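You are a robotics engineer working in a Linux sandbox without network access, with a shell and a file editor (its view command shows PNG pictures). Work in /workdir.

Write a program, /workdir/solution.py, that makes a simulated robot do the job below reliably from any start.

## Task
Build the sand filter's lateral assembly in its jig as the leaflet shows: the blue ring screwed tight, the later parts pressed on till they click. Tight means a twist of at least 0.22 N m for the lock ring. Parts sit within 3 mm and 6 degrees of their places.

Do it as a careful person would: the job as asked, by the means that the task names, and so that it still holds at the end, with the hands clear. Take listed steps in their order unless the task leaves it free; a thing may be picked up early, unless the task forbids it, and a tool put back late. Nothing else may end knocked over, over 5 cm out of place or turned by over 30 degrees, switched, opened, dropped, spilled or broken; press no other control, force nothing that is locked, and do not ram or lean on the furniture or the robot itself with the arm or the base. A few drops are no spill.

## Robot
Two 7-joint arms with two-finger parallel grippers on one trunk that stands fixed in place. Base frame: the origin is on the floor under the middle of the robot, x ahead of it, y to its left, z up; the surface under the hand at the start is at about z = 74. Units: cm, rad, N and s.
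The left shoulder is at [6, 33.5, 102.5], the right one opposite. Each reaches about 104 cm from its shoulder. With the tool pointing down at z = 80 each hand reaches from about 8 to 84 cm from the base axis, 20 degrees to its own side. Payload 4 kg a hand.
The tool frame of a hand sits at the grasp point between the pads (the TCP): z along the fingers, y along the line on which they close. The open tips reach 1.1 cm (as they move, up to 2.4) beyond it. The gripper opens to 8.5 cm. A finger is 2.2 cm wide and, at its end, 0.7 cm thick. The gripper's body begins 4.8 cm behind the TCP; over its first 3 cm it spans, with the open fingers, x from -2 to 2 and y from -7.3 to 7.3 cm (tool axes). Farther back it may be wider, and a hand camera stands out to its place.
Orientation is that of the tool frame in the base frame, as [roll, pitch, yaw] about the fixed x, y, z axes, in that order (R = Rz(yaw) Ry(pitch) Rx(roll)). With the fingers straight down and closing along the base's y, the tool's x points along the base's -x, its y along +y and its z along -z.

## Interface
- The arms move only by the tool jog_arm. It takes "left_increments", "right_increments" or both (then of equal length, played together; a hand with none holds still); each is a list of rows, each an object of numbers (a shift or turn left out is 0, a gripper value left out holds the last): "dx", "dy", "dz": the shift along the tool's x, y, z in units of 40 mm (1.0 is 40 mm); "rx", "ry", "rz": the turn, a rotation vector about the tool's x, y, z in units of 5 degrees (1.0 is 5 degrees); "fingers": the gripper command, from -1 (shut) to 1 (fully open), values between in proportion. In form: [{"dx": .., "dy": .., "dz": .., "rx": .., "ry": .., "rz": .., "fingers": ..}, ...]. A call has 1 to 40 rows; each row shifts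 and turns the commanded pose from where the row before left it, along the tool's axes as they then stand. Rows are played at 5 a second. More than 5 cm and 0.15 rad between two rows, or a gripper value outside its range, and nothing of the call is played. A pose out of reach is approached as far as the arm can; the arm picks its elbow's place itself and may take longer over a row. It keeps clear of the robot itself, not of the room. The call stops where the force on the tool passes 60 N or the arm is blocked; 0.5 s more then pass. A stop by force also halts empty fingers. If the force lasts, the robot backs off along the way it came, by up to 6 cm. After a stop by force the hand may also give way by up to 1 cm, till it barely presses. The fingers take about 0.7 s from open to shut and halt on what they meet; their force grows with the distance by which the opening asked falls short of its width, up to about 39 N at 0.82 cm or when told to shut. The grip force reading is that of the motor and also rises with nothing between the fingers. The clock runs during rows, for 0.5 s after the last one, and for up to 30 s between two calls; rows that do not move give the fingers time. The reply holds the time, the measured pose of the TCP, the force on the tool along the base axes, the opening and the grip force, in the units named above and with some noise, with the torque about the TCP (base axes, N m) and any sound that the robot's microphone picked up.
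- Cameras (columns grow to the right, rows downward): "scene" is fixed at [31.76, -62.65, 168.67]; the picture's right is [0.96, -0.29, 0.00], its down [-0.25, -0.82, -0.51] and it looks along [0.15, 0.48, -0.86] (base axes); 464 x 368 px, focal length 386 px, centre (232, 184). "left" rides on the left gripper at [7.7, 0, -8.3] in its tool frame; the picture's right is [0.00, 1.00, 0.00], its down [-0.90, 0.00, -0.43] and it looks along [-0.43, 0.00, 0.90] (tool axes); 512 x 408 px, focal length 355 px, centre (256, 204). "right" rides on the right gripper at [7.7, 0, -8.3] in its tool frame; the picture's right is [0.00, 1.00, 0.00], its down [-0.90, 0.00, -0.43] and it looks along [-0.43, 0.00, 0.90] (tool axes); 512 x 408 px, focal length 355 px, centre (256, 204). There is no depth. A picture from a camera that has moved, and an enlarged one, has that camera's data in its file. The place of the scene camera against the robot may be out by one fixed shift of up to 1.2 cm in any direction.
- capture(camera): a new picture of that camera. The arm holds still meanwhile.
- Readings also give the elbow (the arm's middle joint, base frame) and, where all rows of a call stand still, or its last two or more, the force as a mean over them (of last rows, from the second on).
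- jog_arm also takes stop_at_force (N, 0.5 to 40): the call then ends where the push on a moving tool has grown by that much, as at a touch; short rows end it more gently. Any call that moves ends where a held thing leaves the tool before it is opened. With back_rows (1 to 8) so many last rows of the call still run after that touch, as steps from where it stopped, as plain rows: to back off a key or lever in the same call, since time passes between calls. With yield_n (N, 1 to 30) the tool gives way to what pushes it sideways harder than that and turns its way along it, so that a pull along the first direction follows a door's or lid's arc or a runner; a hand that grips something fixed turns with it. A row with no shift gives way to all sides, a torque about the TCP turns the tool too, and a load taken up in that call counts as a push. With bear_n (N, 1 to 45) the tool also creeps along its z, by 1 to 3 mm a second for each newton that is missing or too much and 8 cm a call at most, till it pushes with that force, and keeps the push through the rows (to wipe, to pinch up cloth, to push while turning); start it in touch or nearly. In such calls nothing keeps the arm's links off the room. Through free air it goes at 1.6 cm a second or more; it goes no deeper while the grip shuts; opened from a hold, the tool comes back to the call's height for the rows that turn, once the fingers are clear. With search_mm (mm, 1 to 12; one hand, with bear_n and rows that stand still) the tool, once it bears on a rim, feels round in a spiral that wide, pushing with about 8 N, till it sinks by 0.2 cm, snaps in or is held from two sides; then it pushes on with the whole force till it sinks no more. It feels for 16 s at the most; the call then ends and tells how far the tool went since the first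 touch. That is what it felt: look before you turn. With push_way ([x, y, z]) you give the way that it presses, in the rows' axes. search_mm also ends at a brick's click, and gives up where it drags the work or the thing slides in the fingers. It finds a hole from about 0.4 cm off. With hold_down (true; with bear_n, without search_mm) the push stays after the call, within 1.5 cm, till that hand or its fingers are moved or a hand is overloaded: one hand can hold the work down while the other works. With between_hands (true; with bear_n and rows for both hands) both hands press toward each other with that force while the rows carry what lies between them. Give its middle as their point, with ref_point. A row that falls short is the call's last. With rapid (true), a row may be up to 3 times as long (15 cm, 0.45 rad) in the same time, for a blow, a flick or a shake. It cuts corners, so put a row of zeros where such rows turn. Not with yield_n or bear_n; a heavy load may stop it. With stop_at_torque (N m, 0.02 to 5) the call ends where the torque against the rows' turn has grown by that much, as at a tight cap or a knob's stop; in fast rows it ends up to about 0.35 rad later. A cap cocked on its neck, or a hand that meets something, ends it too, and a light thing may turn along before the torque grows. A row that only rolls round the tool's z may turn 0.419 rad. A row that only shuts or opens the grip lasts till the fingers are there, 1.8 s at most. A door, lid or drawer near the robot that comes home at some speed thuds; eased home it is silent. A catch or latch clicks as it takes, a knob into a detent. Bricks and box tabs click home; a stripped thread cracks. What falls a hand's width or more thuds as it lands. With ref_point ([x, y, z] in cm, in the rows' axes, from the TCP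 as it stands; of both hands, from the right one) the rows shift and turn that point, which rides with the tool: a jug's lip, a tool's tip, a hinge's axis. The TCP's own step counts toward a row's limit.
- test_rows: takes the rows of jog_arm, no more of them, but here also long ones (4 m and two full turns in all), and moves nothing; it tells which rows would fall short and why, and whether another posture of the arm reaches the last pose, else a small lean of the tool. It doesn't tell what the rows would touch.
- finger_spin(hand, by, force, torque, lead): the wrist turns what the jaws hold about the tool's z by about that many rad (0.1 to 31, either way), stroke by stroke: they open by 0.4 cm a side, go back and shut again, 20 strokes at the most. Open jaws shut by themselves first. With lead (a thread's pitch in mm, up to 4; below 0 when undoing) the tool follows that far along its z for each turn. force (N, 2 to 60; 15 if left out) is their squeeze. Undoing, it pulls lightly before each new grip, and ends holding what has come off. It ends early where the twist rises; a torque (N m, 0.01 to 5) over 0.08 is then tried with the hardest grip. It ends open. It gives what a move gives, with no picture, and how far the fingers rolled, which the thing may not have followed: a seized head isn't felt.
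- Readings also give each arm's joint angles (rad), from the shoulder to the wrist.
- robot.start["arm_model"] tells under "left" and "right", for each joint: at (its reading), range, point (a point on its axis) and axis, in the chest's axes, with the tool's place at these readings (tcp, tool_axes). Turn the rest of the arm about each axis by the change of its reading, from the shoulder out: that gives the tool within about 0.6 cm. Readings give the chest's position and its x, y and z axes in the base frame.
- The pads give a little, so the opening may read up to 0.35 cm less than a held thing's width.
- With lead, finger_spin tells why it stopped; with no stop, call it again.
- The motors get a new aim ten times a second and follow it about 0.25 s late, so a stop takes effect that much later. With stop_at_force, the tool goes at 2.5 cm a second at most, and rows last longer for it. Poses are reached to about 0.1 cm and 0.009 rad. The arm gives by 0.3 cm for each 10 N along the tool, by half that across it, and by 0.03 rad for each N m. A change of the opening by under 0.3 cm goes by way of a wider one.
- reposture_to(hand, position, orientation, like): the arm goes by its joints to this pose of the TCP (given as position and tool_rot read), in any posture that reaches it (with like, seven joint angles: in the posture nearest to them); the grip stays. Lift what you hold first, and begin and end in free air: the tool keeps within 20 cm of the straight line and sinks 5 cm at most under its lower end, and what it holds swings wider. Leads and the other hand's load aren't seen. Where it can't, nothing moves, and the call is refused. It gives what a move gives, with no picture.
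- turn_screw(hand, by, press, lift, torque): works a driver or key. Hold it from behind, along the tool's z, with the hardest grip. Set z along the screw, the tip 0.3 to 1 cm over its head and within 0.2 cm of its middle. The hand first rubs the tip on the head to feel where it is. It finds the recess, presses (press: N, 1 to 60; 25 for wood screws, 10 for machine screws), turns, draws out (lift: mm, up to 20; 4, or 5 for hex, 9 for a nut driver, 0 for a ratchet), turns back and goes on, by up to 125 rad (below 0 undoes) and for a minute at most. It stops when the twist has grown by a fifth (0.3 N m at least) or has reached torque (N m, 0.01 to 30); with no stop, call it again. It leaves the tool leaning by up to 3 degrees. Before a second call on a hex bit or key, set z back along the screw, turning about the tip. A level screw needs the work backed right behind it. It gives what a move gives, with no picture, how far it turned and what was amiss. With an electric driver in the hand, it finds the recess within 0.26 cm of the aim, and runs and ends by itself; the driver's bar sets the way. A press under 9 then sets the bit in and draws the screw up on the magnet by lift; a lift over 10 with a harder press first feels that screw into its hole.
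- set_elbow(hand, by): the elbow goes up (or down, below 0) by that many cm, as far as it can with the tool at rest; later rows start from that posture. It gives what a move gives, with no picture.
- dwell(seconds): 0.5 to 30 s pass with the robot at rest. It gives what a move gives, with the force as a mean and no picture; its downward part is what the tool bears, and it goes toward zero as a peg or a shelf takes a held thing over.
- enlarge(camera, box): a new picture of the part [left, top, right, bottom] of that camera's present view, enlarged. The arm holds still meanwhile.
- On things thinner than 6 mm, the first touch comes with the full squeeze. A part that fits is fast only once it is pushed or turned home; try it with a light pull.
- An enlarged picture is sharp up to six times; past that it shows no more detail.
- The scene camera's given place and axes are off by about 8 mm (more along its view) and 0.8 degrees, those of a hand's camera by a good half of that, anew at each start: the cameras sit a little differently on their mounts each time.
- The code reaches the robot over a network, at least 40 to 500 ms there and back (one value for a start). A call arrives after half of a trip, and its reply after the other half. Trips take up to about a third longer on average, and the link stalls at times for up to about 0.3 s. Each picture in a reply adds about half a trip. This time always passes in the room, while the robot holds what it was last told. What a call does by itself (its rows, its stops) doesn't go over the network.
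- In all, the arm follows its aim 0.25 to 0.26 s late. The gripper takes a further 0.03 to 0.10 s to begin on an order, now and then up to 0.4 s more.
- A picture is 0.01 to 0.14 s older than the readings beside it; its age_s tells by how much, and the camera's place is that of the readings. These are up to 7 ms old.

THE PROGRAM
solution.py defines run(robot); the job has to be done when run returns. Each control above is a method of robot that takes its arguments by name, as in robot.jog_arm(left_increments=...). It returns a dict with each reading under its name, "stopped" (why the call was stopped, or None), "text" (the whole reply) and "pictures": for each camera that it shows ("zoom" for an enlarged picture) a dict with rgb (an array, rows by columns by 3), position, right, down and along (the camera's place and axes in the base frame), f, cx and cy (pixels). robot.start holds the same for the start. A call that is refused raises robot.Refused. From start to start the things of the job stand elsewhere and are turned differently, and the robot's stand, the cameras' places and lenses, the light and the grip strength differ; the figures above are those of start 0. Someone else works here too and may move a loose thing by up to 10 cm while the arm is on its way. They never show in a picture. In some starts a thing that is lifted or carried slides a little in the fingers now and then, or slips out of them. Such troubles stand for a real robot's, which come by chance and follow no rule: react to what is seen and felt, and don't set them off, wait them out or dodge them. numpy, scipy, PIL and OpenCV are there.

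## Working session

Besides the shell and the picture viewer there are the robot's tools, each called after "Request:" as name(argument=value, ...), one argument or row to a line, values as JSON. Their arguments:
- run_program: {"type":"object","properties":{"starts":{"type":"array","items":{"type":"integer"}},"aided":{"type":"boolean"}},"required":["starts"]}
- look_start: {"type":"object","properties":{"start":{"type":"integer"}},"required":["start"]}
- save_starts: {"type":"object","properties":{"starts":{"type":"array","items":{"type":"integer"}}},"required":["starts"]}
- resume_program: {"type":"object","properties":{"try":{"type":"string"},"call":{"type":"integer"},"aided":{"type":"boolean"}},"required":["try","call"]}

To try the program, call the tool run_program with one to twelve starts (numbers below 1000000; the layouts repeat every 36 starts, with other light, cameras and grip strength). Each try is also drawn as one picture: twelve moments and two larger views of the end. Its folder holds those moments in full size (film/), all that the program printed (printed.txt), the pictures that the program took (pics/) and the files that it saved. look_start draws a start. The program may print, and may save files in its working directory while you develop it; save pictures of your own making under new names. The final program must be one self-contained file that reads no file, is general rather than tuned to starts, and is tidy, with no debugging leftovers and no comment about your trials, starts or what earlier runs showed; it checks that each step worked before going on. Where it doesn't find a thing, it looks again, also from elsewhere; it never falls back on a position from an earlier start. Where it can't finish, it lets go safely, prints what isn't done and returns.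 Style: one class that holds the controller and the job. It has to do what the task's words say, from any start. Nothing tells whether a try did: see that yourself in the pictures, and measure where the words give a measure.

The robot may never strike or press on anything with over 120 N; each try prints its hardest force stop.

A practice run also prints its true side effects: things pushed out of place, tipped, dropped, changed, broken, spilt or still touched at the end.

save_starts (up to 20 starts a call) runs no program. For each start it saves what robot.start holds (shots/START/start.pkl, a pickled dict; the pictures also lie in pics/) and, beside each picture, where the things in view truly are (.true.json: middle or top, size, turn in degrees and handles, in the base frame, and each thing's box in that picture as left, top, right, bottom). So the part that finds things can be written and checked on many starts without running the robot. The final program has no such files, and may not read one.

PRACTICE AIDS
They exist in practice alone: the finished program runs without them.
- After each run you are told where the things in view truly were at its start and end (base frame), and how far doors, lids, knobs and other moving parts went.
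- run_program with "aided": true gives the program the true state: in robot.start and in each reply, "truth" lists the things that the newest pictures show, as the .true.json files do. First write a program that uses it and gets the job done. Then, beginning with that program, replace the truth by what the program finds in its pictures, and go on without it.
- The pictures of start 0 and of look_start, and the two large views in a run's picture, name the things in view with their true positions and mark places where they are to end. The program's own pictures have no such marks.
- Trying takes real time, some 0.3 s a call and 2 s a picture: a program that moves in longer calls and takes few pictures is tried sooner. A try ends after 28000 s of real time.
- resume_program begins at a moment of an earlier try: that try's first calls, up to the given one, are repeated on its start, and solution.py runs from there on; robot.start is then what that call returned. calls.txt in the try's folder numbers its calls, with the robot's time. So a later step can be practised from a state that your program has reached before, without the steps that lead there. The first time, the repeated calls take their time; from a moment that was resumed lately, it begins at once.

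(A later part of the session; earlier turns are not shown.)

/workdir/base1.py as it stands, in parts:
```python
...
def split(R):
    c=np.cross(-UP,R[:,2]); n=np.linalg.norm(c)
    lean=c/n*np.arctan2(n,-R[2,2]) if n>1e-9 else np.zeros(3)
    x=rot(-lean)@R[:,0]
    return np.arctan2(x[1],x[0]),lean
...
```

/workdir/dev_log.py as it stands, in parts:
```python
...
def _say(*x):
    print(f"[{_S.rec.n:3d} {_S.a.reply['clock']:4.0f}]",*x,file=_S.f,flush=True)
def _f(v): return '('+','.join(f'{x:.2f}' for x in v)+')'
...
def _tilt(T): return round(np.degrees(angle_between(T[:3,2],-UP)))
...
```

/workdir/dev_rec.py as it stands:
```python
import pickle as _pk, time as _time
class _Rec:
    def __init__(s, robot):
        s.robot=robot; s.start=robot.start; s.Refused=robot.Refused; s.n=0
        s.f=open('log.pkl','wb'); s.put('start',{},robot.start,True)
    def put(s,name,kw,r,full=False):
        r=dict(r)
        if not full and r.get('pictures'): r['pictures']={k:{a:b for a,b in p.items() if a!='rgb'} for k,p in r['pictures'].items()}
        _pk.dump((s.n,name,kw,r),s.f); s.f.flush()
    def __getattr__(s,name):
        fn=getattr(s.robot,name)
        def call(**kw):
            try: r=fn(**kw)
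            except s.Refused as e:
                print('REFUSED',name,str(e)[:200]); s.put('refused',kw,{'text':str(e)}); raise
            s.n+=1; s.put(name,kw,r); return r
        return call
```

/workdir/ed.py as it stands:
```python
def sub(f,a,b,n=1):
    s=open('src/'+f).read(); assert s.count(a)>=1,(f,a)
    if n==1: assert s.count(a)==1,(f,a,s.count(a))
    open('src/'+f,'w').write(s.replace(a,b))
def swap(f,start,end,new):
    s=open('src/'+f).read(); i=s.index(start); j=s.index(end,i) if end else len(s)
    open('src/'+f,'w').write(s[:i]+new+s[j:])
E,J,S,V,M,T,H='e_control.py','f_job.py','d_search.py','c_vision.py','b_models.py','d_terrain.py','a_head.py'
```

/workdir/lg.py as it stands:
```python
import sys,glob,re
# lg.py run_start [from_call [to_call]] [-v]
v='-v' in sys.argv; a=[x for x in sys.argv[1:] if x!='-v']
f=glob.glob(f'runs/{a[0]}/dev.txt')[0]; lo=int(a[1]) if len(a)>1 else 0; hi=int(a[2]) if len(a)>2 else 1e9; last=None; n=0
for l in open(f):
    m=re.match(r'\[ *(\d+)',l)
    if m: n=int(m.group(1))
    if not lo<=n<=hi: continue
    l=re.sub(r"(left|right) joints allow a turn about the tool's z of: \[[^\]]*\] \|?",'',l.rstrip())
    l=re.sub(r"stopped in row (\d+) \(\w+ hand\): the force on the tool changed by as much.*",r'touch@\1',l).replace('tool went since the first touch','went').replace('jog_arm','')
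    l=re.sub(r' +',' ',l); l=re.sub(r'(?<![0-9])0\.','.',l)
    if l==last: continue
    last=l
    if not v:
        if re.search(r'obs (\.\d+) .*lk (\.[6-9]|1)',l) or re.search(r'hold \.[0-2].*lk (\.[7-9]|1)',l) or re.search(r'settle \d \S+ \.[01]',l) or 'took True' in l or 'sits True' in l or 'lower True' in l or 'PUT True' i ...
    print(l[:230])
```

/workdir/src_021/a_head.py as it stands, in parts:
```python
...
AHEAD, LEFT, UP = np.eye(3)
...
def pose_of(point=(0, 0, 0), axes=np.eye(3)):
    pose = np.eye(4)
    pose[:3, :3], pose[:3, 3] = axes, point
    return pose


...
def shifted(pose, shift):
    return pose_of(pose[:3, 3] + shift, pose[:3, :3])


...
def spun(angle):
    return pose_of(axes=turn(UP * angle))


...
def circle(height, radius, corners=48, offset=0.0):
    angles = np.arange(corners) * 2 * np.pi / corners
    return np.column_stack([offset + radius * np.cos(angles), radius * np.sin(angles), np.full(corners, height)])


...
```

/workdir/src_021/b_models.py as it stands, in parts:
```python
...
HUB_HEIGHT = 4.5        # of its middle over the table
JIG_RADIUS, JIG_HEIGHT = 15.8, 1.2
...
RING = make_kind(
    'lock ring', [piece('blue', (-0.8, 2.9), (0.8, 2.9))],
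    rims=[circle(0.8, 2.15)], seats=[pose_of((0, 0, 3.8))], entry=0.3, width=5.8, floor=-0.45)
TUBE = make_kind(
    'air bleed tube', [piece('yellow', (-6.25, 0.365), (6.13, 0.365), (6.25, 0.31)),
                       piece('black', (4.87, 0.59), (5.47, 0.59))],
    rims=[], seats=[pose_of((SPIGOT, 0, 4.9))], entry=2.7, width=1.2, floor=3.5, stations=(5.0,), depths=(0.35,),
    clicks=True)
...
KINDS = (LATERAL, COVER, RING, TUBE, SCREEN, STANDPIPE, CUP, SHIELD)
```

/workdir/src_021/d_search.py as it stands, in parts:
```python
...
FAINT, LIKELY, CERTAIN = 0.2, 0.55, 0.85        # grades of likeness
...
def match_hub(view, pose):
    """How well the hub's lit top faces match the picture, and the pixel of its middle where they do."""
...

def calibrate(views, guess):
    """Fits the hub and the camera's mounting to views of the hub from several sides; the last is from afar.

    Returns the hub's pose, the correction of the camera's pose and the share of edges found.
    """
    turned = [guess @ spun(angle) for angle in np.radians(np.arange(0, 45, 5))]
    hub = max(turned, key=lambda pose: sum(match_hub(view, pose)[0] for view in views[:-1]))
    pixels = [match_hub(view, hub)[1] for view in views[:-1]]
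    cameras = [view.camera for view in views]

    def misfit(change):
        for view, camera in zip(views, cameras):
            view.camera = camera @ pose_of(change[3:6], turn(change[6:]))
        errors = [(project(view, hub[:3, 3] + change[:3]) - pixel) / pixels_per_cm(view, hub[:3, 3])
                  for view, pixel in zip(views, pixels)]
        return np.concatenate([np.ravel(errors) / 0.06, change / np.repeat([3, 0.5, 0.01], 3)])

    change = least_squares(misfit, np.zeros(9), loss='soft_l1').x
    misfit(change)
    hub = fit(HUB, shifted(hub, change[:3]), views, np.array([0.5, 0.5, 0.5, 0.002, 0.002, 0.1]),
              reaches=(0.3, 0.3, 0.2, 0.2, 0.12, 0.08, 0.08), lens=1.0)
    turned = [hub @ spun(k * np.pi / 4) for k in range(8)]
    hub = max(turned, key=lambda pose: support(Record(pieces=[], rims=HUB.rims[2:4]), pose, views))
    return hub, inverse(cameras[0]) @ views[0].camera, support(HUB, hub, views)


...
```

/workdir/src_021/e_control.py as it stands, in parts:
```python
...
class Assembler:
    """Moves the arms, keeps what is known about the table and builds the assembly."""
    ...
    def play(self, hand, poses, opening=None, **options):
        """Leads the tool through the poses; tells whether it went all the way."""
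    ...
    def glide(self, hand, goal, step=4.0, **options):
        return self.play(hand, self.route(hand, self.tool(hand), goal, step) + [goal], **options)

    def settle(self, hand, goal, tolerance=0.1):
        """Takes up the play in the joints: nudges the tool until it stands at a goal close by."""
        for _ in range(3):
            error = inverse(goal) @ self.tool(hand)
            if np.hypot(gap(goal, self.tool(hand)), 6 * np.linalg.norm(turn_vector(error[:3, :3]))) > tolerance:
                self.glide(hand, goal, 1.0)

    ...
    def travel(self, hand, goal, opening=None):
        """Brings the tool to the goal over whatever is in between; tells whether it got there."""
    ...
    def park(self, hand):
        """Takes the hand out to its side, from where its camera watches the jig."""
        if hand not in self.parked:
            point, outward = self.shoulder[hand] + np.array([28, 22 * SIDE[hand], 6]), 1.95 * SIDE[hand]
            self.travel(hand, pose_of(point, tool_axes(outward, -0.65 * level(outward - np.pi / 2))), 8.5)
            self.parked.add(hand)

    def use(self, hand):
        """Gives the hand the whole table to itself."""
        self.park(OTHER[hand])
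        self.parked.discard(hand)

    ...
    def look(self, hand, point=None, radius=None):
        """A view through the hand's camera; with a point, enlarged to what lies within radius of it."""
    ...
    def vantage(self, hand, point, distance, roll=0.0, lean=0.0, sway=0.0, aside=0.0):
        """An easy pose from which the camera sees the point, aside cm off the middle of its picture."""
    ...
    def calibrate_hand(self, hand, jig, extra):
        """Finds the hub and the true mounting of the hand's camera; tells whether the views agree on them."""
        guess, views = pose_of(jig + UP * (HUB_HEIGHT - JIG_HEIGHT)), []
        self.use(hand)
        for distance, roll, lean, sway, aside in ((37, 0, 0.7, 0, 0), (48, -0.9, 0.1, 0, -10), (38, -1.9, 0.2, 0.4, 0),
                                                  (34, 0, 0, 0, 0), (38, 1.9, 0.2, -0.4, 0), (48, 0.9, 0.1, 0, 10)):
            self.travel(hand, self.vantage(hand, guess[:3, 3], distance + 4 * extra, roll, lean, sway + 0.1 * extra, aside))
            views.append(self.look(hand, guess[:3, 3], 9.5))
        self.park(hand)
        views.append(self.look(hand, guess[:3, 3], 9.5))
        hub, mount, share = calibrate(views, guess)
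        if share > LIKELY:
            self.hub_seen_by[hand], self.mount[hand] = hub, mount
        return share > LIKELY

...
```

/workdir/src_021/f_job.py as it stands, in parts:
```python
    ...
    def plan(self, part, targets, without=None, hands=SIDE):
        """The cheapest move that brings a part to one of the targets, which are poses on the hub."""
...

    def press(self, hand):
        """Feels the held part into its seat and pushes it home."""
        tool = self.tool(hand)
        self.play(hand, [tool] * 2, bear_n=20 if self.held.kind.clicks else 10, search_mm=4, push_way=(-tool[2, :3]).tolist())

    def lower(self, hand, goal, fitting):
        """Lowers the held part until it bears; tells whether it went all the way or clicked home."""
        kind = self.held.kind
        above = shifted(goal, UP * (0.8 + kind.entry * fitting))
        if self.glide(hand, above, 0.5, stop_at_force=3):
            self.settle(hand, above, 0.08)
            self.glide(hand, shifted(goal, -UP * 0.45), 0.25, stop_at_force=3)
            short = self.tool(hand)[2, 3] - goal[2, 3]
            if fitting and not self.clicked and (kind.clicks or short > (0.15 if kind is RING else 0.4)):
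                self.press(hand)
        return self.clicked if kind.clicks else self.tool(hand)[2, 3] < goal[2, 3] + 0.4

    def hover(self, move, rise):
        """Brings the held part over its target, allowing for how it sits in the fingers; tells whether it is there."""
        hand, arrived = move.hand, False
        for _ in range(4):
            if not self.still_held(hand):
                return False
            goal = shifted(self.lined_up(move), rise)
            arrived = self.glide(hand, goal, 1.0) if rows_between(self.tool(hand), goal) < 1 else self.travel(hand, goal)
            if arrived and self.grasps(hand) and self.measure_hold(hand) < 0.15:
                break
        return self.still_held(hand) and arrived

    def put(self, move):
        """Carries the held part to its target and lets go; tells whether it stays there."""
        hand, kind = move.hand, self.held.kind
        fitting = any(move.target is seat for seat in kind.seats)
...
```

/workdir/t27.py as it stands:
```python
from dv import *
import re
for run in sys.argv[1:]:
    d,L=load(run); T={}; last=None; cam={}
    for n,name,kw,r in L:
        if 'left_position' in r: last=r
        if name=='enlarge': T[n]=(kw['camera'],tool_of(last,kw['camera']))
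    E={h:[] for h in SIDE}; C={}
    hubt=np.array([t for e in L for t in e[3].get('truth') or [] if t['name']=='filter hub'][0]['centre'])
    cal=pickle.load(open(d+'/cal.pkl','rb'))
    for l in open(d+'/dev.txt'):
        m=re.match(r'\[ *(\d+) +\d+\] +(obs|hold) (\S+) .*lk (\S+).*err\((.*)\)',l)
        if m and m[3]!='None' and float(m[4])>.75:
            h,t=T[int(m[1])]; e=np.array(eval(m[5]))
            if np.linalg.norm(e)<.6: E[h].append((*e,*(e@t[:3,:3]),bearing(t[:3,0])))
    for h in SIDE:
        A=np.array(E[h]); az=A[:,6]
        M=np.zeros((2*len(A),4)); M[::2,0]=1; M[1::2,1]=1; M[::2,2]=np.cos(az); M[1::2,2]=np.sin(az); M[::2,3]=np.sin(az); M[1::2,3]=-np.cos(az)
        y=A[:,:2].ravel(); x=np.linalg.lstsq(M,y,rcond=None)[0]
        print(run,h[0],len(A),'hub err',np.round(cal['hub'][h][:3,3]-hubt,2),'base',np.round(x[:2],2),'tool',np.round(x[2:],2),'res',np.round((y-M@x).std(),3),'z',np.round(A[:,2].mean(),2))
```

```bash
cd /workdir && cat > e3.py <<'EOF'
from ed import *
swap(S,'def calibrate(views','    cameras = [view.camera','''def calibrate(views, plain, guess):
    """Fits the hub and the camera's mounting to views of the hub; the first so many show it plainly from above.

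    Returns the hub's pose, the correction of the camera's pose and the share of edges found.
    """
    turned = [guess @ spun(angle) for angle in np.radians(np.arange(0, 45, 5))]
    hub = max(turned, key=lambda pose: sum(match_hub(view, pose)[0] for view in views[:plain]))
    pixels = [match_hub(view, hub)[1] for view in views[:plain]]
''')
swap(E,'''        guess, views = pose_of(jig''','        if share > LIKELY:\n            self.hub_seen_by','''        guess, views = pose_of(jig + UP * (HUB_HEIGHT - JIG_HEIGHT)), []
        plain = [(37, 0, 0.7, 0, 0), (48, -0.9, 0.1, 0, -10), (38, -1.9, 0.2, 0.4, 0),
                 (34, 0, 0, 0, 0), (38, 1.9, 0.2, -0.4, 0), (48, 0.9, 0.1, 0, 10)]
        self.use(hand)
        for distance, roll, lean, sway, aside in plain + [(20, 1.2, 0, 0, 0), (20, -1.2, 0, 0, 0)]:
            self.travel(hand, self.vantage(hand, guess[:3, 3], distance + 4 * extra, roll, lean, sway + 0.1 * extra, aside))
            views.append(self.look(hand, guess[:3, 3], 9.5))
        self.park(hand)
        views.append(self.look(hand, guess[:3, 3], 9.5))
        hub, mount, share = calibrate(views, len(plain), guess)
''')
swap(J,'    def press(self','    def hover(','''    def press(self, hand):
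        """Feels the held part into its seat and pushes it home, harder if it should click and doesn't."""
        for force in (12, 24) if self.held.kind.clicks else (10,):
            tool = self.tool(hand)
            if not self.clicked:
                self.play(hand, [tool] * 2, bear_n=force, search_mm=4, push_way=(-tool[2, :3]).tolist())

    def probe(self, hand, goal, clearance):
        """Lowers the tool onto the goal until it meets something; gives how far short of it the tool stays."""
        above = shifted(goal, UP * clearance)
        if self.glide(hand, above, 0.5, stop_at_force=3):
            self.settle(hand, above, 0.08)
            depths = np.concatenate([np.arange(0.15, 1.3, 0.15), np.arange(1.45, clearance + 0.6, 0.25)])
            self.play(hand, [shifted(above, -UP * depth) for depth in depths], stop_at_force=3)
        return self.tool(hand)[2, 3] - goal[2, 3]

    def lower(self, hand, goal, fitting):
        """Lowers the held part until it bears; tells whether it went all the way or clicked home."""
        kind = self.held.kind
        entry = kind.entry * fitting
        short = self.probe(hand, goal, entry + 0.8)
        if kind is TUBE and fitting:        # too slender to be slid over the spigot's rim: it is tried spot by spot
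            for aside in circle(0, 0.13, 6)[[0, 2, 4, 1, 3, 5]]:
                if short > entry / 2 and not self.clicked:
                    short = self.probe(hand, shifted(goal, aside), entry + 0.6)
            if short > entry / 2:
                return self.clicked
        if fitting and short < entry + 1 and (kind.clicks or short > (0.15 if kind is RING else 0.4)):
            self.press(hand)
        return self.clicked if kind.clicks else self.tool(hand)[2, 3] < goal[2, 3] + 0.4

''')
EOF
python3 e3.py
cat > dev_stress.py <<'EOF'
import random as _rnd
_drop=Record(plan=None,armed=False)
_put0,_play0=Assembler.put,Assembler.play
def _put(self,move):
    if _drop.plan is None:
        _drop.rng=_rnd.Random(int(sum(self.robot.start['left_position'])*100)+_SEED)
        _drop.plan={k.name:_drop.rng.random()<_P.get(k.name,0) for k in KINDS}
    k=self.held.kind.name
    if _drop.plan[k] and (k!='lateral' or _drop.rng.random()<.25): _drop.plan[k]=False; _drop.armed=True
    r=_put0(self,move); _drop.armed=False
    return r
def _play(self,hand,poses,opening=None,**o):
    if _drop.armed and self.held and len(poses)>8:
        _drop.armed=False; i=_drop.rng.randrange(2,len(poses)); w=self.held.kind.width
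        _play0(self,hand,poses[:i],opening,**o); _say('  DROP',self.held.kind.name,_f(self.tool(hand)[:3,3]),_tilt(self.tool(hand)))
        _play0(self,hand,poses[i:i+2] or [self.tool(hand)],w+1.5); _play0(self,hand,[self.tool(hand)]*2); _play0(self,hand,[self.tool(hand)]*2,0)
        self.reply=dict(self.reply,stopped='dropped'); return False
    return _play0(self,hand,poses,opening,**o)
Assembler.put,Assembler.play=_put,_play
EOF
cat > dev_p.py <<'EOF'
_SEED=0
_P={'lateral':.7,'hub cover':.5,'lock ring':.5,'air bleed tube':.6,'bleed screen':.6,'standpipe':.6,'diffuser cup':.7,'sand shield':.8}
EOF
python3 build.py dev_rec.py dev_log.py dev_p.py dev_stress.py; python3 -c "import solution"; cat build.py; python3 t11.py | tail -3
```

```text
import sys,glob
s=''.join(open(f).read() for f in sorted(glob.glob('/workdir/src/*.py')))
for a in sys.argv[1:]: s+='\n\n'+open(a).read()
open('/workdir/solution.py','w').write(s)
standpipe right True True 41 41 [4.497 0.145] 1.1 0.6
diffuser cup right True True 43 20 [4.497 0.145] 1.0 0.9
sand shield left True True 22 23 [4.497 0.145] 0.5 1.6
```

Request:
run_program(
  starts=[36,37,38,39,40,42,44,46],
  aided=true,
)

```text
start 36: the program ran to its end; ended at 1962 s after 817 calls; force stops 0; side effects: none; picture: runs/022_start36/film.png
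truly, at the start (base frame, cm): slotted lateral middle [36.8, 36.1, 75.2], turned 98.0 degrees; slotted lateral middle [30.4, -5.5, 75.2], turned -83.0 degrees; slotted lateral middle [35.0, 11.3, 75.2], turned 176.0 degrees; slotted lateral middle [49.7, 34.8, 75.2], turned -164.0 degrees; slotted lateral middle [36.3, -31.0, 76.1], turned -90.0 degrees; slotted lateral middle [36.3, -20.7, 75.2], turned 170.0 degrees; slotted lateral middle [69.0, -16.0, 75.2], turned -116.0 degrees; slotted lateral middle [38.8, -44.3, 75.2], turned -109.0 degrees; hub cover middle [64.3, 20.6, 74.9], turned -49.0 degrees; lock ring middle [68.2, -3.5, 74.8], turned -27.0 degrees; standpipe middle [50.5, -25.9, 84.4], turned 6.0 degrees; air bleed tube middle [63.8, -28.5, 82.0], turned -58.0 degrees; bleed screen middle [46.4, -42.2, 75.3], turned 30.0 degrees; diffuser cup middle [56.2, -44.2, 76.5], turned 174.0 degrees; sand shield middle [69.4, 40.1, 75.4], turned -133.0 degrees; filter hub middle [49.5, -5.5, 78.5], turned -90.0 degrees
truly, at the end (base frame, cm): slotted lateral middle [53.3, 3.5, 77.1], turned 67.0 degrees; slotted lateral middle [58.4, -1.8, 77.1], turned 22.0 degrees; slotted lateral middle [45.7, 3.5, 77.1], turned 113.0 degrees; slotted lateral middle [40.6, -1.8, 77.1], turned 157.0 degrees; slotted lateral middle [45.9, -14.4, 77.1], turned -112.0 degrees; slotted lateral middle [40.6, -9.1, 77.1], turned -159.0 degrees; slotted lateral middle [58.4, -9.3, 77.1], turned -24.0 degrees; slotted lateral middle [53.3, -14.4, 77.1], turned -67.0 degrees; hub cover middle [49.5, -5.4, 79.7], turned -88.0 degrees; lock ring middle [49.5, -5.5, 81.4], turned -37.0 degrees; standpipe middle [50.5, -25.9, 84.4], turned 6.0 degrees; air bleed tube middle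 [57.0, -12.9, 77.4], turned 85.0 degrees; bleed screen middle [46.4, -42.2, 75.3], turned 30.0 degrees; diffuser cup middle [56.2, -44.2, 76.5], turned 174.0 degrees; sand shield middle [69.4, 40.1, 75.4], turned -133.0 degrees; twin comparator block middle [45.5, 60.5, 78.0], turned -86.0 degrees
Not done: air bleed tube, bleed screen, standpipe, diffuser cup, sand shield
clock 1961.7 calls 817

start 37: the program ran to its end; ended at 871 s after 347 calls; force stops 2, the hardest at 60 N; side effects: none; picture: runs/022_start37/film.png
truly, at the start (base frame, cm): slotted lateral middle [36.6, 4.0, 75.2], turned -77.0 degrees; slotted lateral middle [41.1, 28.8, 76.1], turned -3.0 degrees; slotted lateral middle [40.1, 19.3, 75.2], turned -155.0 degrees; slotted lateral middle [64.8, 46.1, 75.2], turned -80.0 degrees; slotted lateral middle [46.4, -33.8, 75.2], turned -139.0 degrees; slotted lateral middle [42.3, -13.2, 75.8], turned 31.0 degrees; slotted lateral middle [71.8, -7.9, 75.2], turned -29.0 degrees; slotted lateral middle [55.7, -21.0, 76.1], turned -90.0 degrees; hub cover middle [68.9, 28.8, 74.9], turned -51.0 degrees; lock ring middle [51.1, 43.9, 74.8], turned 137.0 degrees; standpipe middle [66.6, -32.6, 83.5], turned 92.0 degrees; air bleed tube middle [68.7, -18.2, 82.0], turned -93.0 degrees; bleed screen middle [73.2, -32.8, 75.3], turned -75.0 degrees; diffuser cup middle [58.8, -35.1, 76.5], turned -13.0 degrees; sand shield middle [41.2, 45.4, 75.4], turned -53.0 degrees; lateral board middle [48.5, -21.0, 74.6], turned -90.0 degrees
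truly, at the end (base frame, cm): slotted lateral middle [50.7, -4.3, 77.1], turned -113.0 degrees; slotted lateral middle [58.3, 13.4, 77.1], turned 66.0 degrees; slotted lateral middle [45.6, 8.2, 77.1], turned 157.0 degrees; slotted lateral middle [45.6, 0.8, 77.1], turned -157.0 degrees; slotted lateral middle [63.4, 1.0, 77.1], turned -21.0 degrees; slotted lateral middle [50.8, 13.4, 77.1], turned 113.0 degrees; slotted lateral middle [63.4, 8.2, 77.1], turned 22.0 degrees; slotted lateral middle [58.1, -4.5, 77.1], turned -68.0 degrees; hub cover middle [54.4, 4.6, 79.7], turned -90.0 degrees; lock ring middle [56.4, 15.3, 77.7], turned 99.0 degrees; standpipe middle [66.6, -32.6, 83.5], turned 92.0 degrees; air bleed tube middle [71.7, -21.3, 82.1], turned -127.0 degrees; bleed screen middle [73.2, -32.8, 75.3], turned -75.0 degrees; diffuser cup middle [58.8, -35.1, 76.5], turned -13.0 degrees; sand shield middle [41.2, 45.4, 75.4], turned -53.0 degrees; teal stopper middle [42.5, 61.0, 75.1], turned -90.0 degrees
Not done: lock ring, air bleed tube, bleed screen, standpipe, diffuser cup, sand shield
clock 871.2 calls 347

start 38: the program ran to its end; ended at 1421 s after 511 calls; force stops 0; side effects: none; picture: runs/022_start38/film.png
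truly, at the start (base frame, cm): slotted lateral middle [51.9, 38.2, 75.2], turned 33.0 degrees; slotted lateral middle [50.4, 19.4, 76.1], turned 95.0 degrees; slotted lateral middle [42.1, 12.0, 75.2], turned 109.0 degrees; slotted lateral middle [76.6, 32.4, 75.2], turned 103.0 degrees; slotted lateral middle [46.9, -46.1, 75.2], turned -8.0 degrees; slotted lateral middle [57.2, -26.1, 76.1], turned 177.0 degrees; slotted lateral middle [77.3, -13.2, 75.2], turned 32.0 degrees; slotted lateral middle [53.6, -45.1, 75.3], turned -43.0 degrees; hub cover middle [73.9, 18.2, 74.9], turned -80.0 degrees; lock ring middle [67.3, 32.4, 74.8], turned -82.0 degrees; standpipe middle [59.7, -16.0, 84.7], turned -90.0 degrees; air bleed tube middle [73.6, -29.5, 82.0], turned -101.0 degrees; bleed screen middle [66.1, -49.5, 75.3], turned 17.0 degrees; diffuser cup middle [74.3, -47.6, 76.5], turned -45.0 degrees; sand shield middle [67.5, 41.3, 75.4], turned 55.0 degrees; lateral board middle [52.8, 19.7, 74.6], turned -85.0 degrees
truly, at the end (base frame, cm): slotted lateral middle [50.5, -9.3, 77.1], turned -157.0 degrees; slotted lateral middle [63.3, 3.4, 77.1], turned 68.0 degrees; slotted lateral middle [68.3, -1.7, 77.1], turned 23.0 degrees; slotted lateral middle [55.7, 3.4, 77.1], turned 113.0 degrees; slotted lateral middle [50.6, -1.9, 77.1], turned 158.0 degrees; slotted lateral middle [55.7, -14.4, 77.1], turned -114.0 degrees; slotted lateral middle [63.2, -14.6, 77.1], turned -68.0 degrees; slotted lateral middle [68.5, -9.3, 77.2], turned -23.0 degrees; hub cover middle [59.5, -5.5, 79.7], turned -88.0 degrees; lock ring middle [67.3, 32.4, 74.8], turned -82.0 degrees; standpipe middle [66.2, -30.0, 83.5], turned -105.0 degrees; air bleed tube middle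 [73.6, -29.5, 82.0], turned -101.0 degrees; bleed screen middle [66.1, -49.5, 75.3], turned 17.0 degrees; diffuser cup middle [74.3, -47.6, 76.5], turned -45.0 degrees; sand shield middle [67.5, 41.3, 75.4], turned 55.0 degrees; red stopper middle [47.5, 57.5, 75.1], turned -90.0 degrees
Not done: hub cover, lock ring, air bleed tube, bleed screen, standpipe, diffuser cup, sand shield
clock 1420.9 calls 511

start 39: the program ran to its end; ended at 1347 s after 505 calls; force stops 0; side effects: none; picture: runs/022_start39/film.png
truly, at the start (base frame, cm): slotted lateral middle [34.1, 34.6, 76.1], turned 94.0 degrees; slotted lateral middle [41.5, 31.1, 76.2], turned 91.0 degrees; slotted lateral middle [40.8, 55.9, 75.2], turned 179.0 degrees; slotted lateral middle [48.4, 35.7, 76.1], turned 94.0 degrees; slotted lateral middle [36.8, -3.2, 75.2], turned 147.0 degrees; slotted lateral middle [42.7, -34.2, 75.2], turned -86.0 degrees; slotted lateral middle [30.8, -14.6, 75.2], turned -84.0 degrees; slotted lateral middle [57.7, -15.6, 75.2], turned -71.0 degrees; hub cover middle [64.1, 38.1, 74.9], turned -108.0 degrees; lock ring middle [64.4, 53.1, 74.8], turned -147.0 degrees; standpipe middle [58.4, -34.3, 83.5], turned 101.0 degrees; air bleed tube middle [63.7, -8.7, 82.0], turned -92.0 degrees; bleed screen middle [34.9, -26.2, 75.3], turned -110.0 degrees; diffuser cup middle [50.2, -30.6, 76.5], turned 162.0 degrees; sand shield middle [52.2, 52.3, 75.4], turned -67.0 degrees; lateral board middle [41.2, 35.1, 74.6], turned -86.0 degrees
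truly, at the end (base frame, cm): slotted lateral middle [58.5, 13.2, 77.1], turned 22.0 degrees; slotted lateral middle [45.9, 18.6, 77.2], turned 112.0 degrees; slotted lateral middle [40.6, 5.9, 77.1], turned -157.0 degrees; slotted lateral middle [53.3, 18.5, 77.1], turned 68.0 degrees; slotted lateral middle [40.6, 13.3, 77.1], turned 157.0 degrees; slotted lateral middle [58.5, 5.9, 77.1], turned -21.0 degrees; slotted lateral middle [45.7, 0.6, 77.1], turned -113.0 degrees; slotted lateral middle [53.0, 0.6, 77.1], turned -69.0 degrees; hub cover middle [49.4, 9.6, 79.7], turned -90.0 degrees; lock ring middle [101.2, 44.9, 75.9], turned 139.0 degrees; standpipe middle [58.4, -34.3, 83.5], turned 101.0 degrees; air bleed tube middle [63.7, -8.7, 82.0], turned -92.0 degrees; bleed screen middle [34.9, -26.2, 75.3], turned -110.0 degrees; diffuser cup middle [83.5, -26.2, 76.5], turned 133.0 degrees; sand shield middle [52.2, 52.3, 75.4], turned -67.0 degrees; sample tube middle [45.5, 65.0, 77.8], turned -90.0 degrees
Not done: lock ring, air bleed tube, bleed screen, standpipe, diffuser cup, sand shield
clock 1347.0 calls 505

start 40: the program ran to its end; ended at 1522 s after 473 calls; force stops 0; side effects: none; picture: runs/022_start40/film.png
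truly, at the start (base frame, cm): slotted lateral middle [28.4, 32.0, 76.1], turned 55.0 degrees; slotted lateral middle [35.1, 26.9, 76.1], turned 96.0 degrees; slotted lateral middle [36.4, 18.5, 75.2], turned -4.0 degrees; slotted lateral middle [44.8, 25.2, 76.1], turned -79.0 degrees; slotted lateral middle [28.9, -15.0, 75.6], turned 92.0 degrees; slotted lateral middle [61.0, -14.4, 75.2], turned 13.0 degrees; slotted lateral middle [66.0, -31.6, 75.2], turned -74.0 degrees; slotted lateral middle [46.7, -24.2, 76.1], turned -85.0 degrees; hub cover middle [59.0, 26.3, 74.9], turned -48.0 degrees; lock ring middle [53.3, 40.7, 74.8], turned -34.0 degrees; standpipe middle [55.2, 2.2, 84.7], turned -32.0 degrees; air bleed tube middle [55.7, -23.8, 82.0], turned -85.0 degrees; bleed screen middle [46.1, -35.8, 75.3], turned -96.0 degrees; diffuser cup middle [35.9, -38.9, 76.5], turned -165.0 degrees; sand shield middle [42.5, 45.7, 75.4], turned 125.0 degrees; filter hub middle [44.5, -0.5, 78.5], turned -90.0 degrees
truly, at the end (base frame, cm): slotted lateral middle [53.4, 3.1, 77.1], turned 22.0 degrees; slotted lateral middle [35.6, -4.1, 77.1], turned -159.0 degrees; slotted lateral middle [53.5, -4.1, 77.1], turned -21.0 degrees; slotted lateral middle [40.7, -9.4, 77.1], turned -113.0 degrees; slotted lateral middle [35.6, 3.3, 77.1], turned 157.0 degrees; slotted lateral middle [40.9, 8.6, 77.1], turned 112.0 degrees; slotted lateral middle [48.2, -9.4, 77.1], turned -68.0 degrees; slotted lateral middle [48.3, 8.5, 77.1], turned 67.0 degrees; hub cover middle [44.5, -0.4, 79.7], turned -90.0 degrees; lock ring middle [53.3, 40.7, 74.8], turned -34.0 degrees; standpipe middle [65.8, 40.0, 83.5], turned 11.0 degrees; air bleed tube middle [55.7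, -23.8, 82.0], turned -85.0 degrees; bleed screen middle [46.1, -35.8, 75.3], turned -96.0 degrees; diffuser cup middle [35.9, -38.9, 76.5], turned -165.0 degrees; sand shield middle [42.5, 45.7, 75.4], turned 125.0 degrees; sample tube middle [40.5, 55.0, 77.8], turned -90.0 degrees
Not done: hub cover, lock ring, air bleed tube, bleed screen, standpipe, diffuser cup, sand shield
clock 1522.2 calls 473

start 42: the program ran to its end; ended at 2552 s after 969 calls; force stops 0; side effects: none; picture: runs/022_start42/film.png
truly, at the start (base frame, cm): slotted lateral middle [41.3, 25.0, 76.1], turned 90.0 degrees; slotted lateral middle [50.3, 16.9, 75.2], turned -1.0 degrees; slotted lateral middle [68.8, 14.0, 75.2], turned 133.0 degrees; slotted lateral middle [39.8, 35.4, 75.2], turned 169.0 degrees; slotted lateral middle [35.8, -17.7, 75.2], turned 86.0 degrees; slotted lateral middle [36.8, 10.5, 75.2], turned 75.0 degrees; slotted lateral middle [47.6, -39.7, 75.2], turned -88.0 degrees; slotted lateral middle [70.9, -14.2, 75.2], turned 78.0 degrees; hub cover middle [68.4, 29.4, 74.9], turned -169.0 degrees; lock ring middle [43.5, 43.9, 74.8], turned 15.0 degrees; standpipe middle [74.9, -33.3, 83.5], turned 28.0 degrees; air bleed tube middle [64.0, -28.7, 82.0], turned -86.0 degrees; bleed screen middle [39.3, -39.8, 75.3], turned -23.0 degrees; diffuser cup middle [53.8, -38.8, 76.5], turned 94.0 degrees; sand shield middle [59.5, 45.6, 75.4], turned 131.0 degrees; lateral board middle [48.5, 25.0, 74.6], turned -90.0 degrees
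truly, at the end (base frame, cm): slotted lateral middle [58.2, 8.4, 77.1], turned 68.0 degrees; slotted lateral middle [50.8, -9.5, 77.1], turned -112.0 degrees; slotted lateral middle [63.4, 3.2, 77.1], turned 21.0 degrees; slotted lateral middle [45.6, -4.1, 77.1], turned -157.0 degrees; slotted lateral middle [50.8, 8.4, 77.1], turned 113.0 degrees; slotted lateral middle [45.6, 3.4, 77.2], turned 157.0 degrees; slotted lateral middle [58.2, -9.5, 77.1], turned -67.0 degrees; slotted lateral middle [63.4, -4.2, 77.1], turned -24.0 degrees; hub cover middle [54.4, -0.5, 79.7], turned -90.0 degrees; lock ring middle [54.5, -0.5, 81.4], turned -41.0 degrees; standpipe middle [54.5, -0.4, 87.7], turned 73.0 degrees; air bleed tube middle [50.8, -0.5, 83.4], turned -55.0 degrees; bleed screen middle [50.8, -0.5, 90.2], turned 168.0 degrees; diffuser cup middle [60.9, -42.7, 76.5], turned 91.0 degrees; sand shield middle [59.5, 45.6, 75.4], turned 131.0 degrees; teal stopper middle [42.5, 56.0, 75.1], turned -90.0 degrees
Not done: standpipe, diffuser cup, sand shield
clock 2551.5 calls 969

start 44: the program ran to its end; ended at 1164 s after 376 calls; force stops 5, the hardest at 75 N; side effects: none; picture: runs/022_start44/film.png
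truly, at the start (base frame, cm): slotted lateral middle [31.9, 26.0, 75.8], turned 71.0 degrees; slotted lateral middle [63.0, 56.3, 75.2], turned 14.0 degrees; slotted lateral middle [44.4, 34.8, 76.1], turned 90.0 degrees; slotted lateral middle [49.0, 33.6, 76.1], turned -88.0 degrees; slotted lateral middle [44.4, -12.0, 76.1], turned -89.0 degrees; slotted lateral middle [31.9, -22.9, 75.2], turned 94.0 degrees; slotted lateral middle [49.2, -16.8, 76.1], turned -90.0 degrees; slotted lateral middle [54.0, -16.9, 76.1], turned -90.0 degrees; hub cover middle [61.0, 36.1, 74.9], turned 19.0 degrees; lock ring middle [36.1, 53.0, 74.8], turned 64.0 degrees; standpipe middle [61.6, -6.9, 78.0], turned 172.0 degrees; air bleed tube middle [71.4, -11.8, 82.0], turned -111.0 degrees; bleed screen middle [61.8, -8.9, 75.3], turned 126.0 degrees; diffuser cup middle [56.5, -29.3, 76.5], turned 0.0 degrees; sand shield middle [46.2, 52.3, 75.4], turned 21.0 degrees; lateral board middle [42.0, 34.8, 74.6], turned -90.0 degrees
truly, at the end (base frame, cm): slotted lateral middle [45.7, 18.3, 77.1], turned 114.0 degrees; slotted lateral middle [58.3, 13.2, 77.1], turned 23.0 degrees; slotted lateral middle [53.1, 0.6, 77.1], turned -68.0 degrees; slotted lateral middle [58.3, 5.7, 77.1], turned -23.0 degrees; slotted lateral middle [45.7, 0.5, 77.1], turned -112.0 degrees; slotted lateral middle [40.5, 5.7, 77.1], turned -156.0 degrees; slotted lateral middle [53.3, 18.3, 77.1], turned 66.0 degrees; slotted lateral middle [40.5, 13.3, 77.1], turned 156.0 degrees; hub cover middle [56.1, 23.3, 77.8], turned -46.0 degrees; lock ring middle [36.1, 53.0, 74.8], turned 64.0 degrees; standpipe middle [61.6, -6.9, 78.0], turned 172.0 degrees; air bleed tube middle [71.4,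 -11.8, 82.0], turned -111.0 degrees; bleed screen middle [61.8, -8.9, 75.3], turned 126.0 degrees; diffuser cup middle [56.5, -29.3, 76.5], turned 0.0 degrees; sand shield middle [46.2, 52.3, 75.4], turned 21.0 degrees; sample tube middle [45.5, 65.0, 77.8], turned -90.0 degrees
Not done: hub cover, lock ring, air bleed tube, bleed screen, standpipe, diffuser cup, sand shield
clock 1163.5 calls 376

start 46: the program ran to its end; ended at 1931 s after 751 calls; force stops 0; side effects: lat screen on the floor; picture: runs/022_start46/film.png
truly, at the start (base frame, cm): slotted lateral middle [39.3, 19.4, 75.6], turned -125.0 degrees; slotted lateral middle [57.1, 53.1, 75.2], turned 156.0 degrees; slotted lateral middle [50.9, 30.0, 76.1], turned 90.0 degrees; slotted lateral middle [56.1, 43.4, 75.2], turned 171.0 degrees; slotted lateral middle [38.2, -4.8, 75.2], turned -80.0 degrees; slotted lateral middle [39.8, -35.5, 75.2], turned 69.0 degrees; slotted lateral middle [67.1, -14.6, 75.2], turned -3.0 degrees; slotted lateral middle [53.2, -41.8, 75.2], turned 140.0 degrees; hub cover middle [67.1, 24.0, 74.9], turned -85.0 degrees; lock ring middle [69.3, 42.8, 74.8], turned 170.0 degrees; standpipe middle [84.8, -37.9, 75.6], turned 44.0 degrees; air bleed tube middle [71.0, -22.1, 82.0], turned -92.0 degrees; bleed screen middle [51.0, -12.5, 75.3], turned -78.0 degrees; diffuser cup middle [62.7, -32.9, 76.5], turned 97.0 degrees; sand shield middle [41.3, 48.7, 75.4], turned 54.0 degrees; sample tube middle [50.5, 60.0, 77.8], turned -90.0 degrees
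truly, at the end (base frame, cm): slotted lateral middle [45.6, 0.7, 77.1], turned -156.0 degrees; slotted lateral middle [50.8, 13.4, 77.1], turned 112.0 degrees; slotted lateral middle [58.2, 13.4, 77.1], turned 68.0 degrees; slotted lateral middle [63.4, 0.7, 77.1], turned -24.0 degrees; slotted lateral middle [63.4, 8.1, 77.1], turned 21.0 degrees; slotted lateral middle [45.6, 8.3, 77.1], turned 157.0 degrees; slotted lateral middle [58.2, -4.5, 77.1], turned -68.0 degrees; slotted lateral middle [50.8, -4.4, 77.1], turned -112.0 degrees; hub cover middle [54.5, 4.5, 79.7], turned -89.0 degrees; lock ring middle [54.5, 4.5, 81.4], turned 118.0 degrees; standpipe middle [41.5, -34.6, 83.5], turned 138.0 degrees; air bleed tube middle [50.8, 4.5, 83.4], turned -62.0 degrees; bleed screen middle [29.1, 17.0, 1.3], turned -151.0 degrees; diffuser cup middle [63.5, -33.5, 76.5], turned 26.0 degrees; sand shield middle [41.3, 48.7, 75.4], turned 54.0 degrees; teal stopper middle [42.5, 61.0, 75.1], turned -90.0 degrees
Not done: bleed screen, standpipe, diffuser cup, sand shield
clock 1930.7 calls 751
```

```bash
cd /workdir; for s in 36 37 38 39 40 42 44 46; do echo == $s; grep -h 'DROP\|left the tool' runs/022_start$s/dev.txt | cut -c1-100; done; python3 t27.py 022_start36 022_start37 022_start38 022_start39 022_start40 022_start42 022_start44 022_start46
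```

```text
== 36
[117  337]     ~ jog_arm  left joints allow a turn about the tool's z of: [2.269, -5.061] | stopped 
[339  892]   DROP air bleed tube (55.81,-15.40,93.24) 1
== 37
[314  714]   DROP lock ring (56.48,15.50,83.91) 0
== 38
[237  626]   DROP standpipe (61.69,-19.17,98.94) 0
[322  866]   DROP hub cover (59.40,-5.72,87.03) 0
== 39
[119  353]   DROP lateral (46.92,25.45,83.39) 15
[249  647]   DROP diffuser cup (59.53,-28.80,100.77) 10
[316  798]   DROP lock ring (58.60,23.34,83.12) 0
== 40
[202  647]   DROP standpipe (55.18,2.14,98.94) 0
[218  710]     ~ jog_arm  left joints allow a turn about the tool's z of: [4.014, -2.793] | stopped 
[284  898]   DROP hub cover (44.39,-0.55,86.81) 0
== 42
[128  390]   DROP lateral (58.17,8.33,87.57) 1
[369 1069]   DROP bleed screen (50.98,-0.14,95.42) 10
[405 1155]   DROP standpipe (54.32,-0.73,103.95) 10
== 44
[134  403]     ~ jog_arm  right joints allow a turn about the tool's z of: [2.269, -5.236] | stopped
[149  455]   DROP lateral (40.37,5.95,87.69) 1
[292  821]   DROP hub cover (57.57,23.36,83.90) 0
== 46
[ 99  303]   DROP lateral (52.39,16.94,84.37) 0
[359  897]   DROP bleed screen (51.36,-11.74,84.46) 30
[385  943]     ~ jog_arm search right joints allow a turn about the tool's z of: [5.411, -1.745] | t
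[469 1193]   DROP standpipe (60.45,-36.49,87.67) 61
022_start36 l 31 hub err [-0.01 -0.03  0.02] base [-0.01 -0.04] tool [0.02 0.02] res 0.038 z 0.12
022_start36 r 16 hub err [0.01 0.   0.03] base [ 0.   -0.04] tool [-0.   -0.01] res 0.037 z 0.09
022_start37 l 17 hub err [0.11 0.01 0.07] base [0.1 0. ] tool [ 0.01 -0.02] res 0.032 z 0.11
022_start37 r 27 hub err [0.04 0.03 0.06] base [0.08 0.01] tool [0.02 0.  ] res 0.039 z 0.17
022_start38 l 21 hub err [ 0.02 -0.05  0.06] base [0.05 0.02] tool [0.02 0.04] res 0.033 z 0.16
022_start38 r 23 hub err [ 0.   -0.03 -0.07] base [ 0.02 -0.02] tool [0.07 0.01] res 0.041 z 0.02
022_start39 l 24 hub err [ 0.06  0.09 -0.05] base [0.05 0.01] tool [ 0.02 -0.05] res 0.035 z 0.07
022_start39 r 28 hub err [0.   0.06 0.04] base [0.01 0.04] tool [-0.05 -0.02] res 0.034 z 0.1
022_start40 l 21 hub err [-0.02 -0.04  0.04] base [-0.   -0.05] tool [ 0.01 -0.01] res 0.037 z 0.09
022_start40 r 21 hub err [ 0.03 -0.01  0.04] base [ 0.01 -0.06] tool [0.07 0.02] res 0.043 z 0.16
022_start42 l 35 hub err [-0.12 -0.04 -0.01] base [-0.1  -0.01] tool [ 0.05 -0.  ] res 0.054 z 0.09
022_start42 r 25 hub err [-0.07 -0.02 -0.04] base [-0.04 -0.01] tool [0.01 0.02] res 0.046 z 0.06
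022_start44 l 37 hub err [-0.08  0.06 -0.06] base [-0.09  0.08] tool [0.05 0.  ] res 0.044 z 0.01
022_start44 r 4 hub err [-0.06  0.01 -0.01] base [-0.02  0.  ] tool [0.01 0.03] res 0.006 z 0.12
022_start46 l 32 hub err [ 0.02 -0.07  0.01] base [ 0.05 -0.06] tool [0.01 0.03] res 0.042 z 0.06
022_start46 r 33 hub err [ 0.01 -0.03  0.03] base [ 0.04 -0.04] tool [ 0.01 -0.01] res 0.078 z 0.13
```

```bash
cd /workdir && cat > lg2.py <<'EOF'
import sys,subprocess,re
# from first DROP of the given kind, n lines
run,kind,n=sys.argv[1],sys.argv[2],int(sys.argv[3])
out=subprocess.run(['python3','lg.py',run]+sys.argv[4:],capture_output=True,text=True).stdout.split('\n')
i=[k for k,l in enumerate(out) if 'DROP' in l and kind in l][0]
for l in out[i:i+n]:
    if 'stock' in l: l=l[:10]+' stock '+' '.join(x for x in l.split()[2:] if x.startswith(kind.split()[-1][:4]))
    print(l[:165])
EOF
python3 lg2.py 022_start36 tube 22; echo; python3 lg2.py 022_start37 ring 22; echo; python3 lg2.py 022_start38 cover 22
```

```text
[339 892] DROP air bleed tube (55.81,-15.40,93.24) 1
[342 896] TRAVEL SHORT (51.98,-10.94,93.96) (45.83,-5.40,94.57) [.517, .553, .129, 1.459, -.089, 1.122, .81]
[342 896] FIND_AGAIN air bleed tube (51.94,-11.04,88.02)
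[354 918] inspect air bleed tube False was .45 (56.91,-12.84,77.48) (-.95,.04,.32) lk .30 .20 .16 err(-.09,.06,.08)
[360 928] inspect air bleed tube False was .40 (56.93,-12.84,77.48) (-.95,.04,.32) lk .30 .18 .18 err(-.07,.06,.08)
[364 935] UNTANGLE [1.536, .03, 1.246, 1.759, -.082, .876, .106]
[368 943] inspect air bleed tube False was .28 (58.44,-12.92,77.00) (.95,-.04,-.32) lk .12 .12 .09 err(1.44,-.02,-.40)
[368 943]  stock 
[368 943] SURVEY
[392 1001] inspect air bleed tube False was .47 (56.91,-12.84,77.50) (-.95,.04,.32) lk .27 .18 .17 err(-.09,.06,.10)
[398 1011] inspect air bleed tube False was .33 (56.94,-12.86,77.46) (-.95,.04,.31) lk .32 .20 .19 err(-.06,.04,.06)
[404 1021] inspect air bleed tube False was .21 (55.48,-12.77,77.95) (.95,-.04,-.32) lk .17 .17 .17 err(-1.52,.13,.55)
[411 1039] inspect air bleed tube False was .21 (54.41,62.51,81.38) (-.01,-.03,1.00) lk .21 .19 .18 err(-2.59,75.41,3.98)
[411 1039] stock 
[411 1039] PUT False
[411 1039] SURVEY
[434 1099] inspect air bleed tube False was .69 (56.91,-12.84,77.49) (-.95,.04,.31) lk .27 .17 .16 err(-.09,.06,.09)
[440 1110] inspect air bleed tube False was .46 (56.93,-12.85,77.41) (-.95,.04,.32) lk .26 .19 .17 err(-.07,.05,.01)
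[446 1119] inspect air bleed tube False was .40 (57.20,-12.85,77.47) (-.95,.04,.31) lk .22 .15 .11 err(.20,.05,.07)
[452 1129] inspect air bleed tube False was .33 (58.55,-12.90,76.95) (.95,-.04,-.31) lk .11 .09 .05 err(1.55,-.00,-.45)
[458 1139] inspect air bleed tube False was .25 (55.35,-12.55,78.70) (1.00,.06,-.03) lk .18 .16 .14 err(-1.65,.35,1.30)
[458 1139] stock 

[314 714] DROP lock ring (56.48,15.50,83.91) 0
[317 718] TRAVEL SHORT (55.56,9.25,86.59) (54.61,4.44,86.59) [.51, .73, .119, 1.389, -.093, 1.03, -1.932]
[317 718] FIND_AGAIN lock ring (55.56,9.31,85.17)
[329 740] inspect lock ring True was .40 (56.53,15.30,77.69) (.59,-.28,-.75) lk 1.00 1.00 .99 err(.13,.00,-.01)
[329 740]  stock ring(57,15,77.7)
[329 740] PUT False
[329 740] TAKE lock ring right (56.53,15.30,77.69) cost 340.3 tilt 128/30 -> (.00,.00,3.80)
[332 765] ~ the right forearm leant on something, up to 29 N | stops so far: 1 | stopped in row 20 (right hand): the arm was blocked (forearm on something outside); 
[332 769] TRAVEL SHORT (58.81,10.94,92.20) (58.80,10.69,73.70) [.101, 1.573, -.414, 1.002, -1.538, 1.641, -.145]
[332 769] took False w 7.13
[332 769] TAKE lock ring right (56.53,15.30,77.69) cost 345.9 tilt 128/30 -> (.00,.00,3.80)
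[333 769] ~ the right forearm leant on something, up to 38 N | hardest press of base, trunk or arm so far: 38 N | stops so far: 2 | stopped in row 21 (right hand): t
[333 776] TRAVEL SHORT (59.15,10.86,92.21) (58.80,10.69,73.70) [.091, 1.576, -.431, 1.002, -1.527, 1.625, -.152]
[333 776] took False w 7.13
[333 776] TAKE lock ring right (56.53,15.30,77.69) cost 351.9 tilt 128/30 -> (.00,.00,3.80)
[334 776] ~ the right forearm leant on something, up to 38 N | hardest press of base, trunk or arm so far: 38 N | stops so far: 3 | stopped in row 21 (right hand): t
[334 783] TRAVEL SHORT (58.87,10.51,92.11) (58.80,10.69,73.70) [.079, 1.574, -.442, 1.021, -1.511, 1.618, -.15]
[334 783] took False w 7.13
[334 783] TAKE lock ring right (56.53,15.30,77.69) cost 353.8 tilt 122/30 -> (.00,.00,3.80)
[336 794] ~ the right forearm leant on something, up to 61 N | hardest press of base, trunk or arm so far: 38 N | stops so far: 4 | stopped in row 13 (right hand): t
[336 797] TRAVEL SHORT (59.25,10.79,91.37) (59.44,10.62,74.23) [.105, 1.637, -.468, .791, -1.388, 1.665, 2.599]
[336 797] took False w 7.13

[322 866] DROP hub cover (59.40,-5.72,87.03) 0
[325 869] TRAVEL SHORT (59.55,-5.63,87.08) (59.47,-5.62,87.07) [.41, 1.093, -.702, .773, .614, 1.429, 1.34]
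[325 869] FIND_AGAIN hub cover (59.60,-5.56,85.28)
[331 882]  stock 
[331 882] SURVEY
[348 922]  stock 
[348 922] PUT False
[348 922] SURVEY
[366 975]  stock 
[366 975] SURVEY
[384 1026] stock 
[384 1026] SURVEY
[402 1080] stock 
[402 1080] SURVEY
[420 1134] stock 
[420 1134] SURVEY
[438 1189] stock 
[438 1189] SURVEY
[456 1244] stock 
[456 1244] SURVEY
[474 1299] stock 
[474 1299] SURVEY
```

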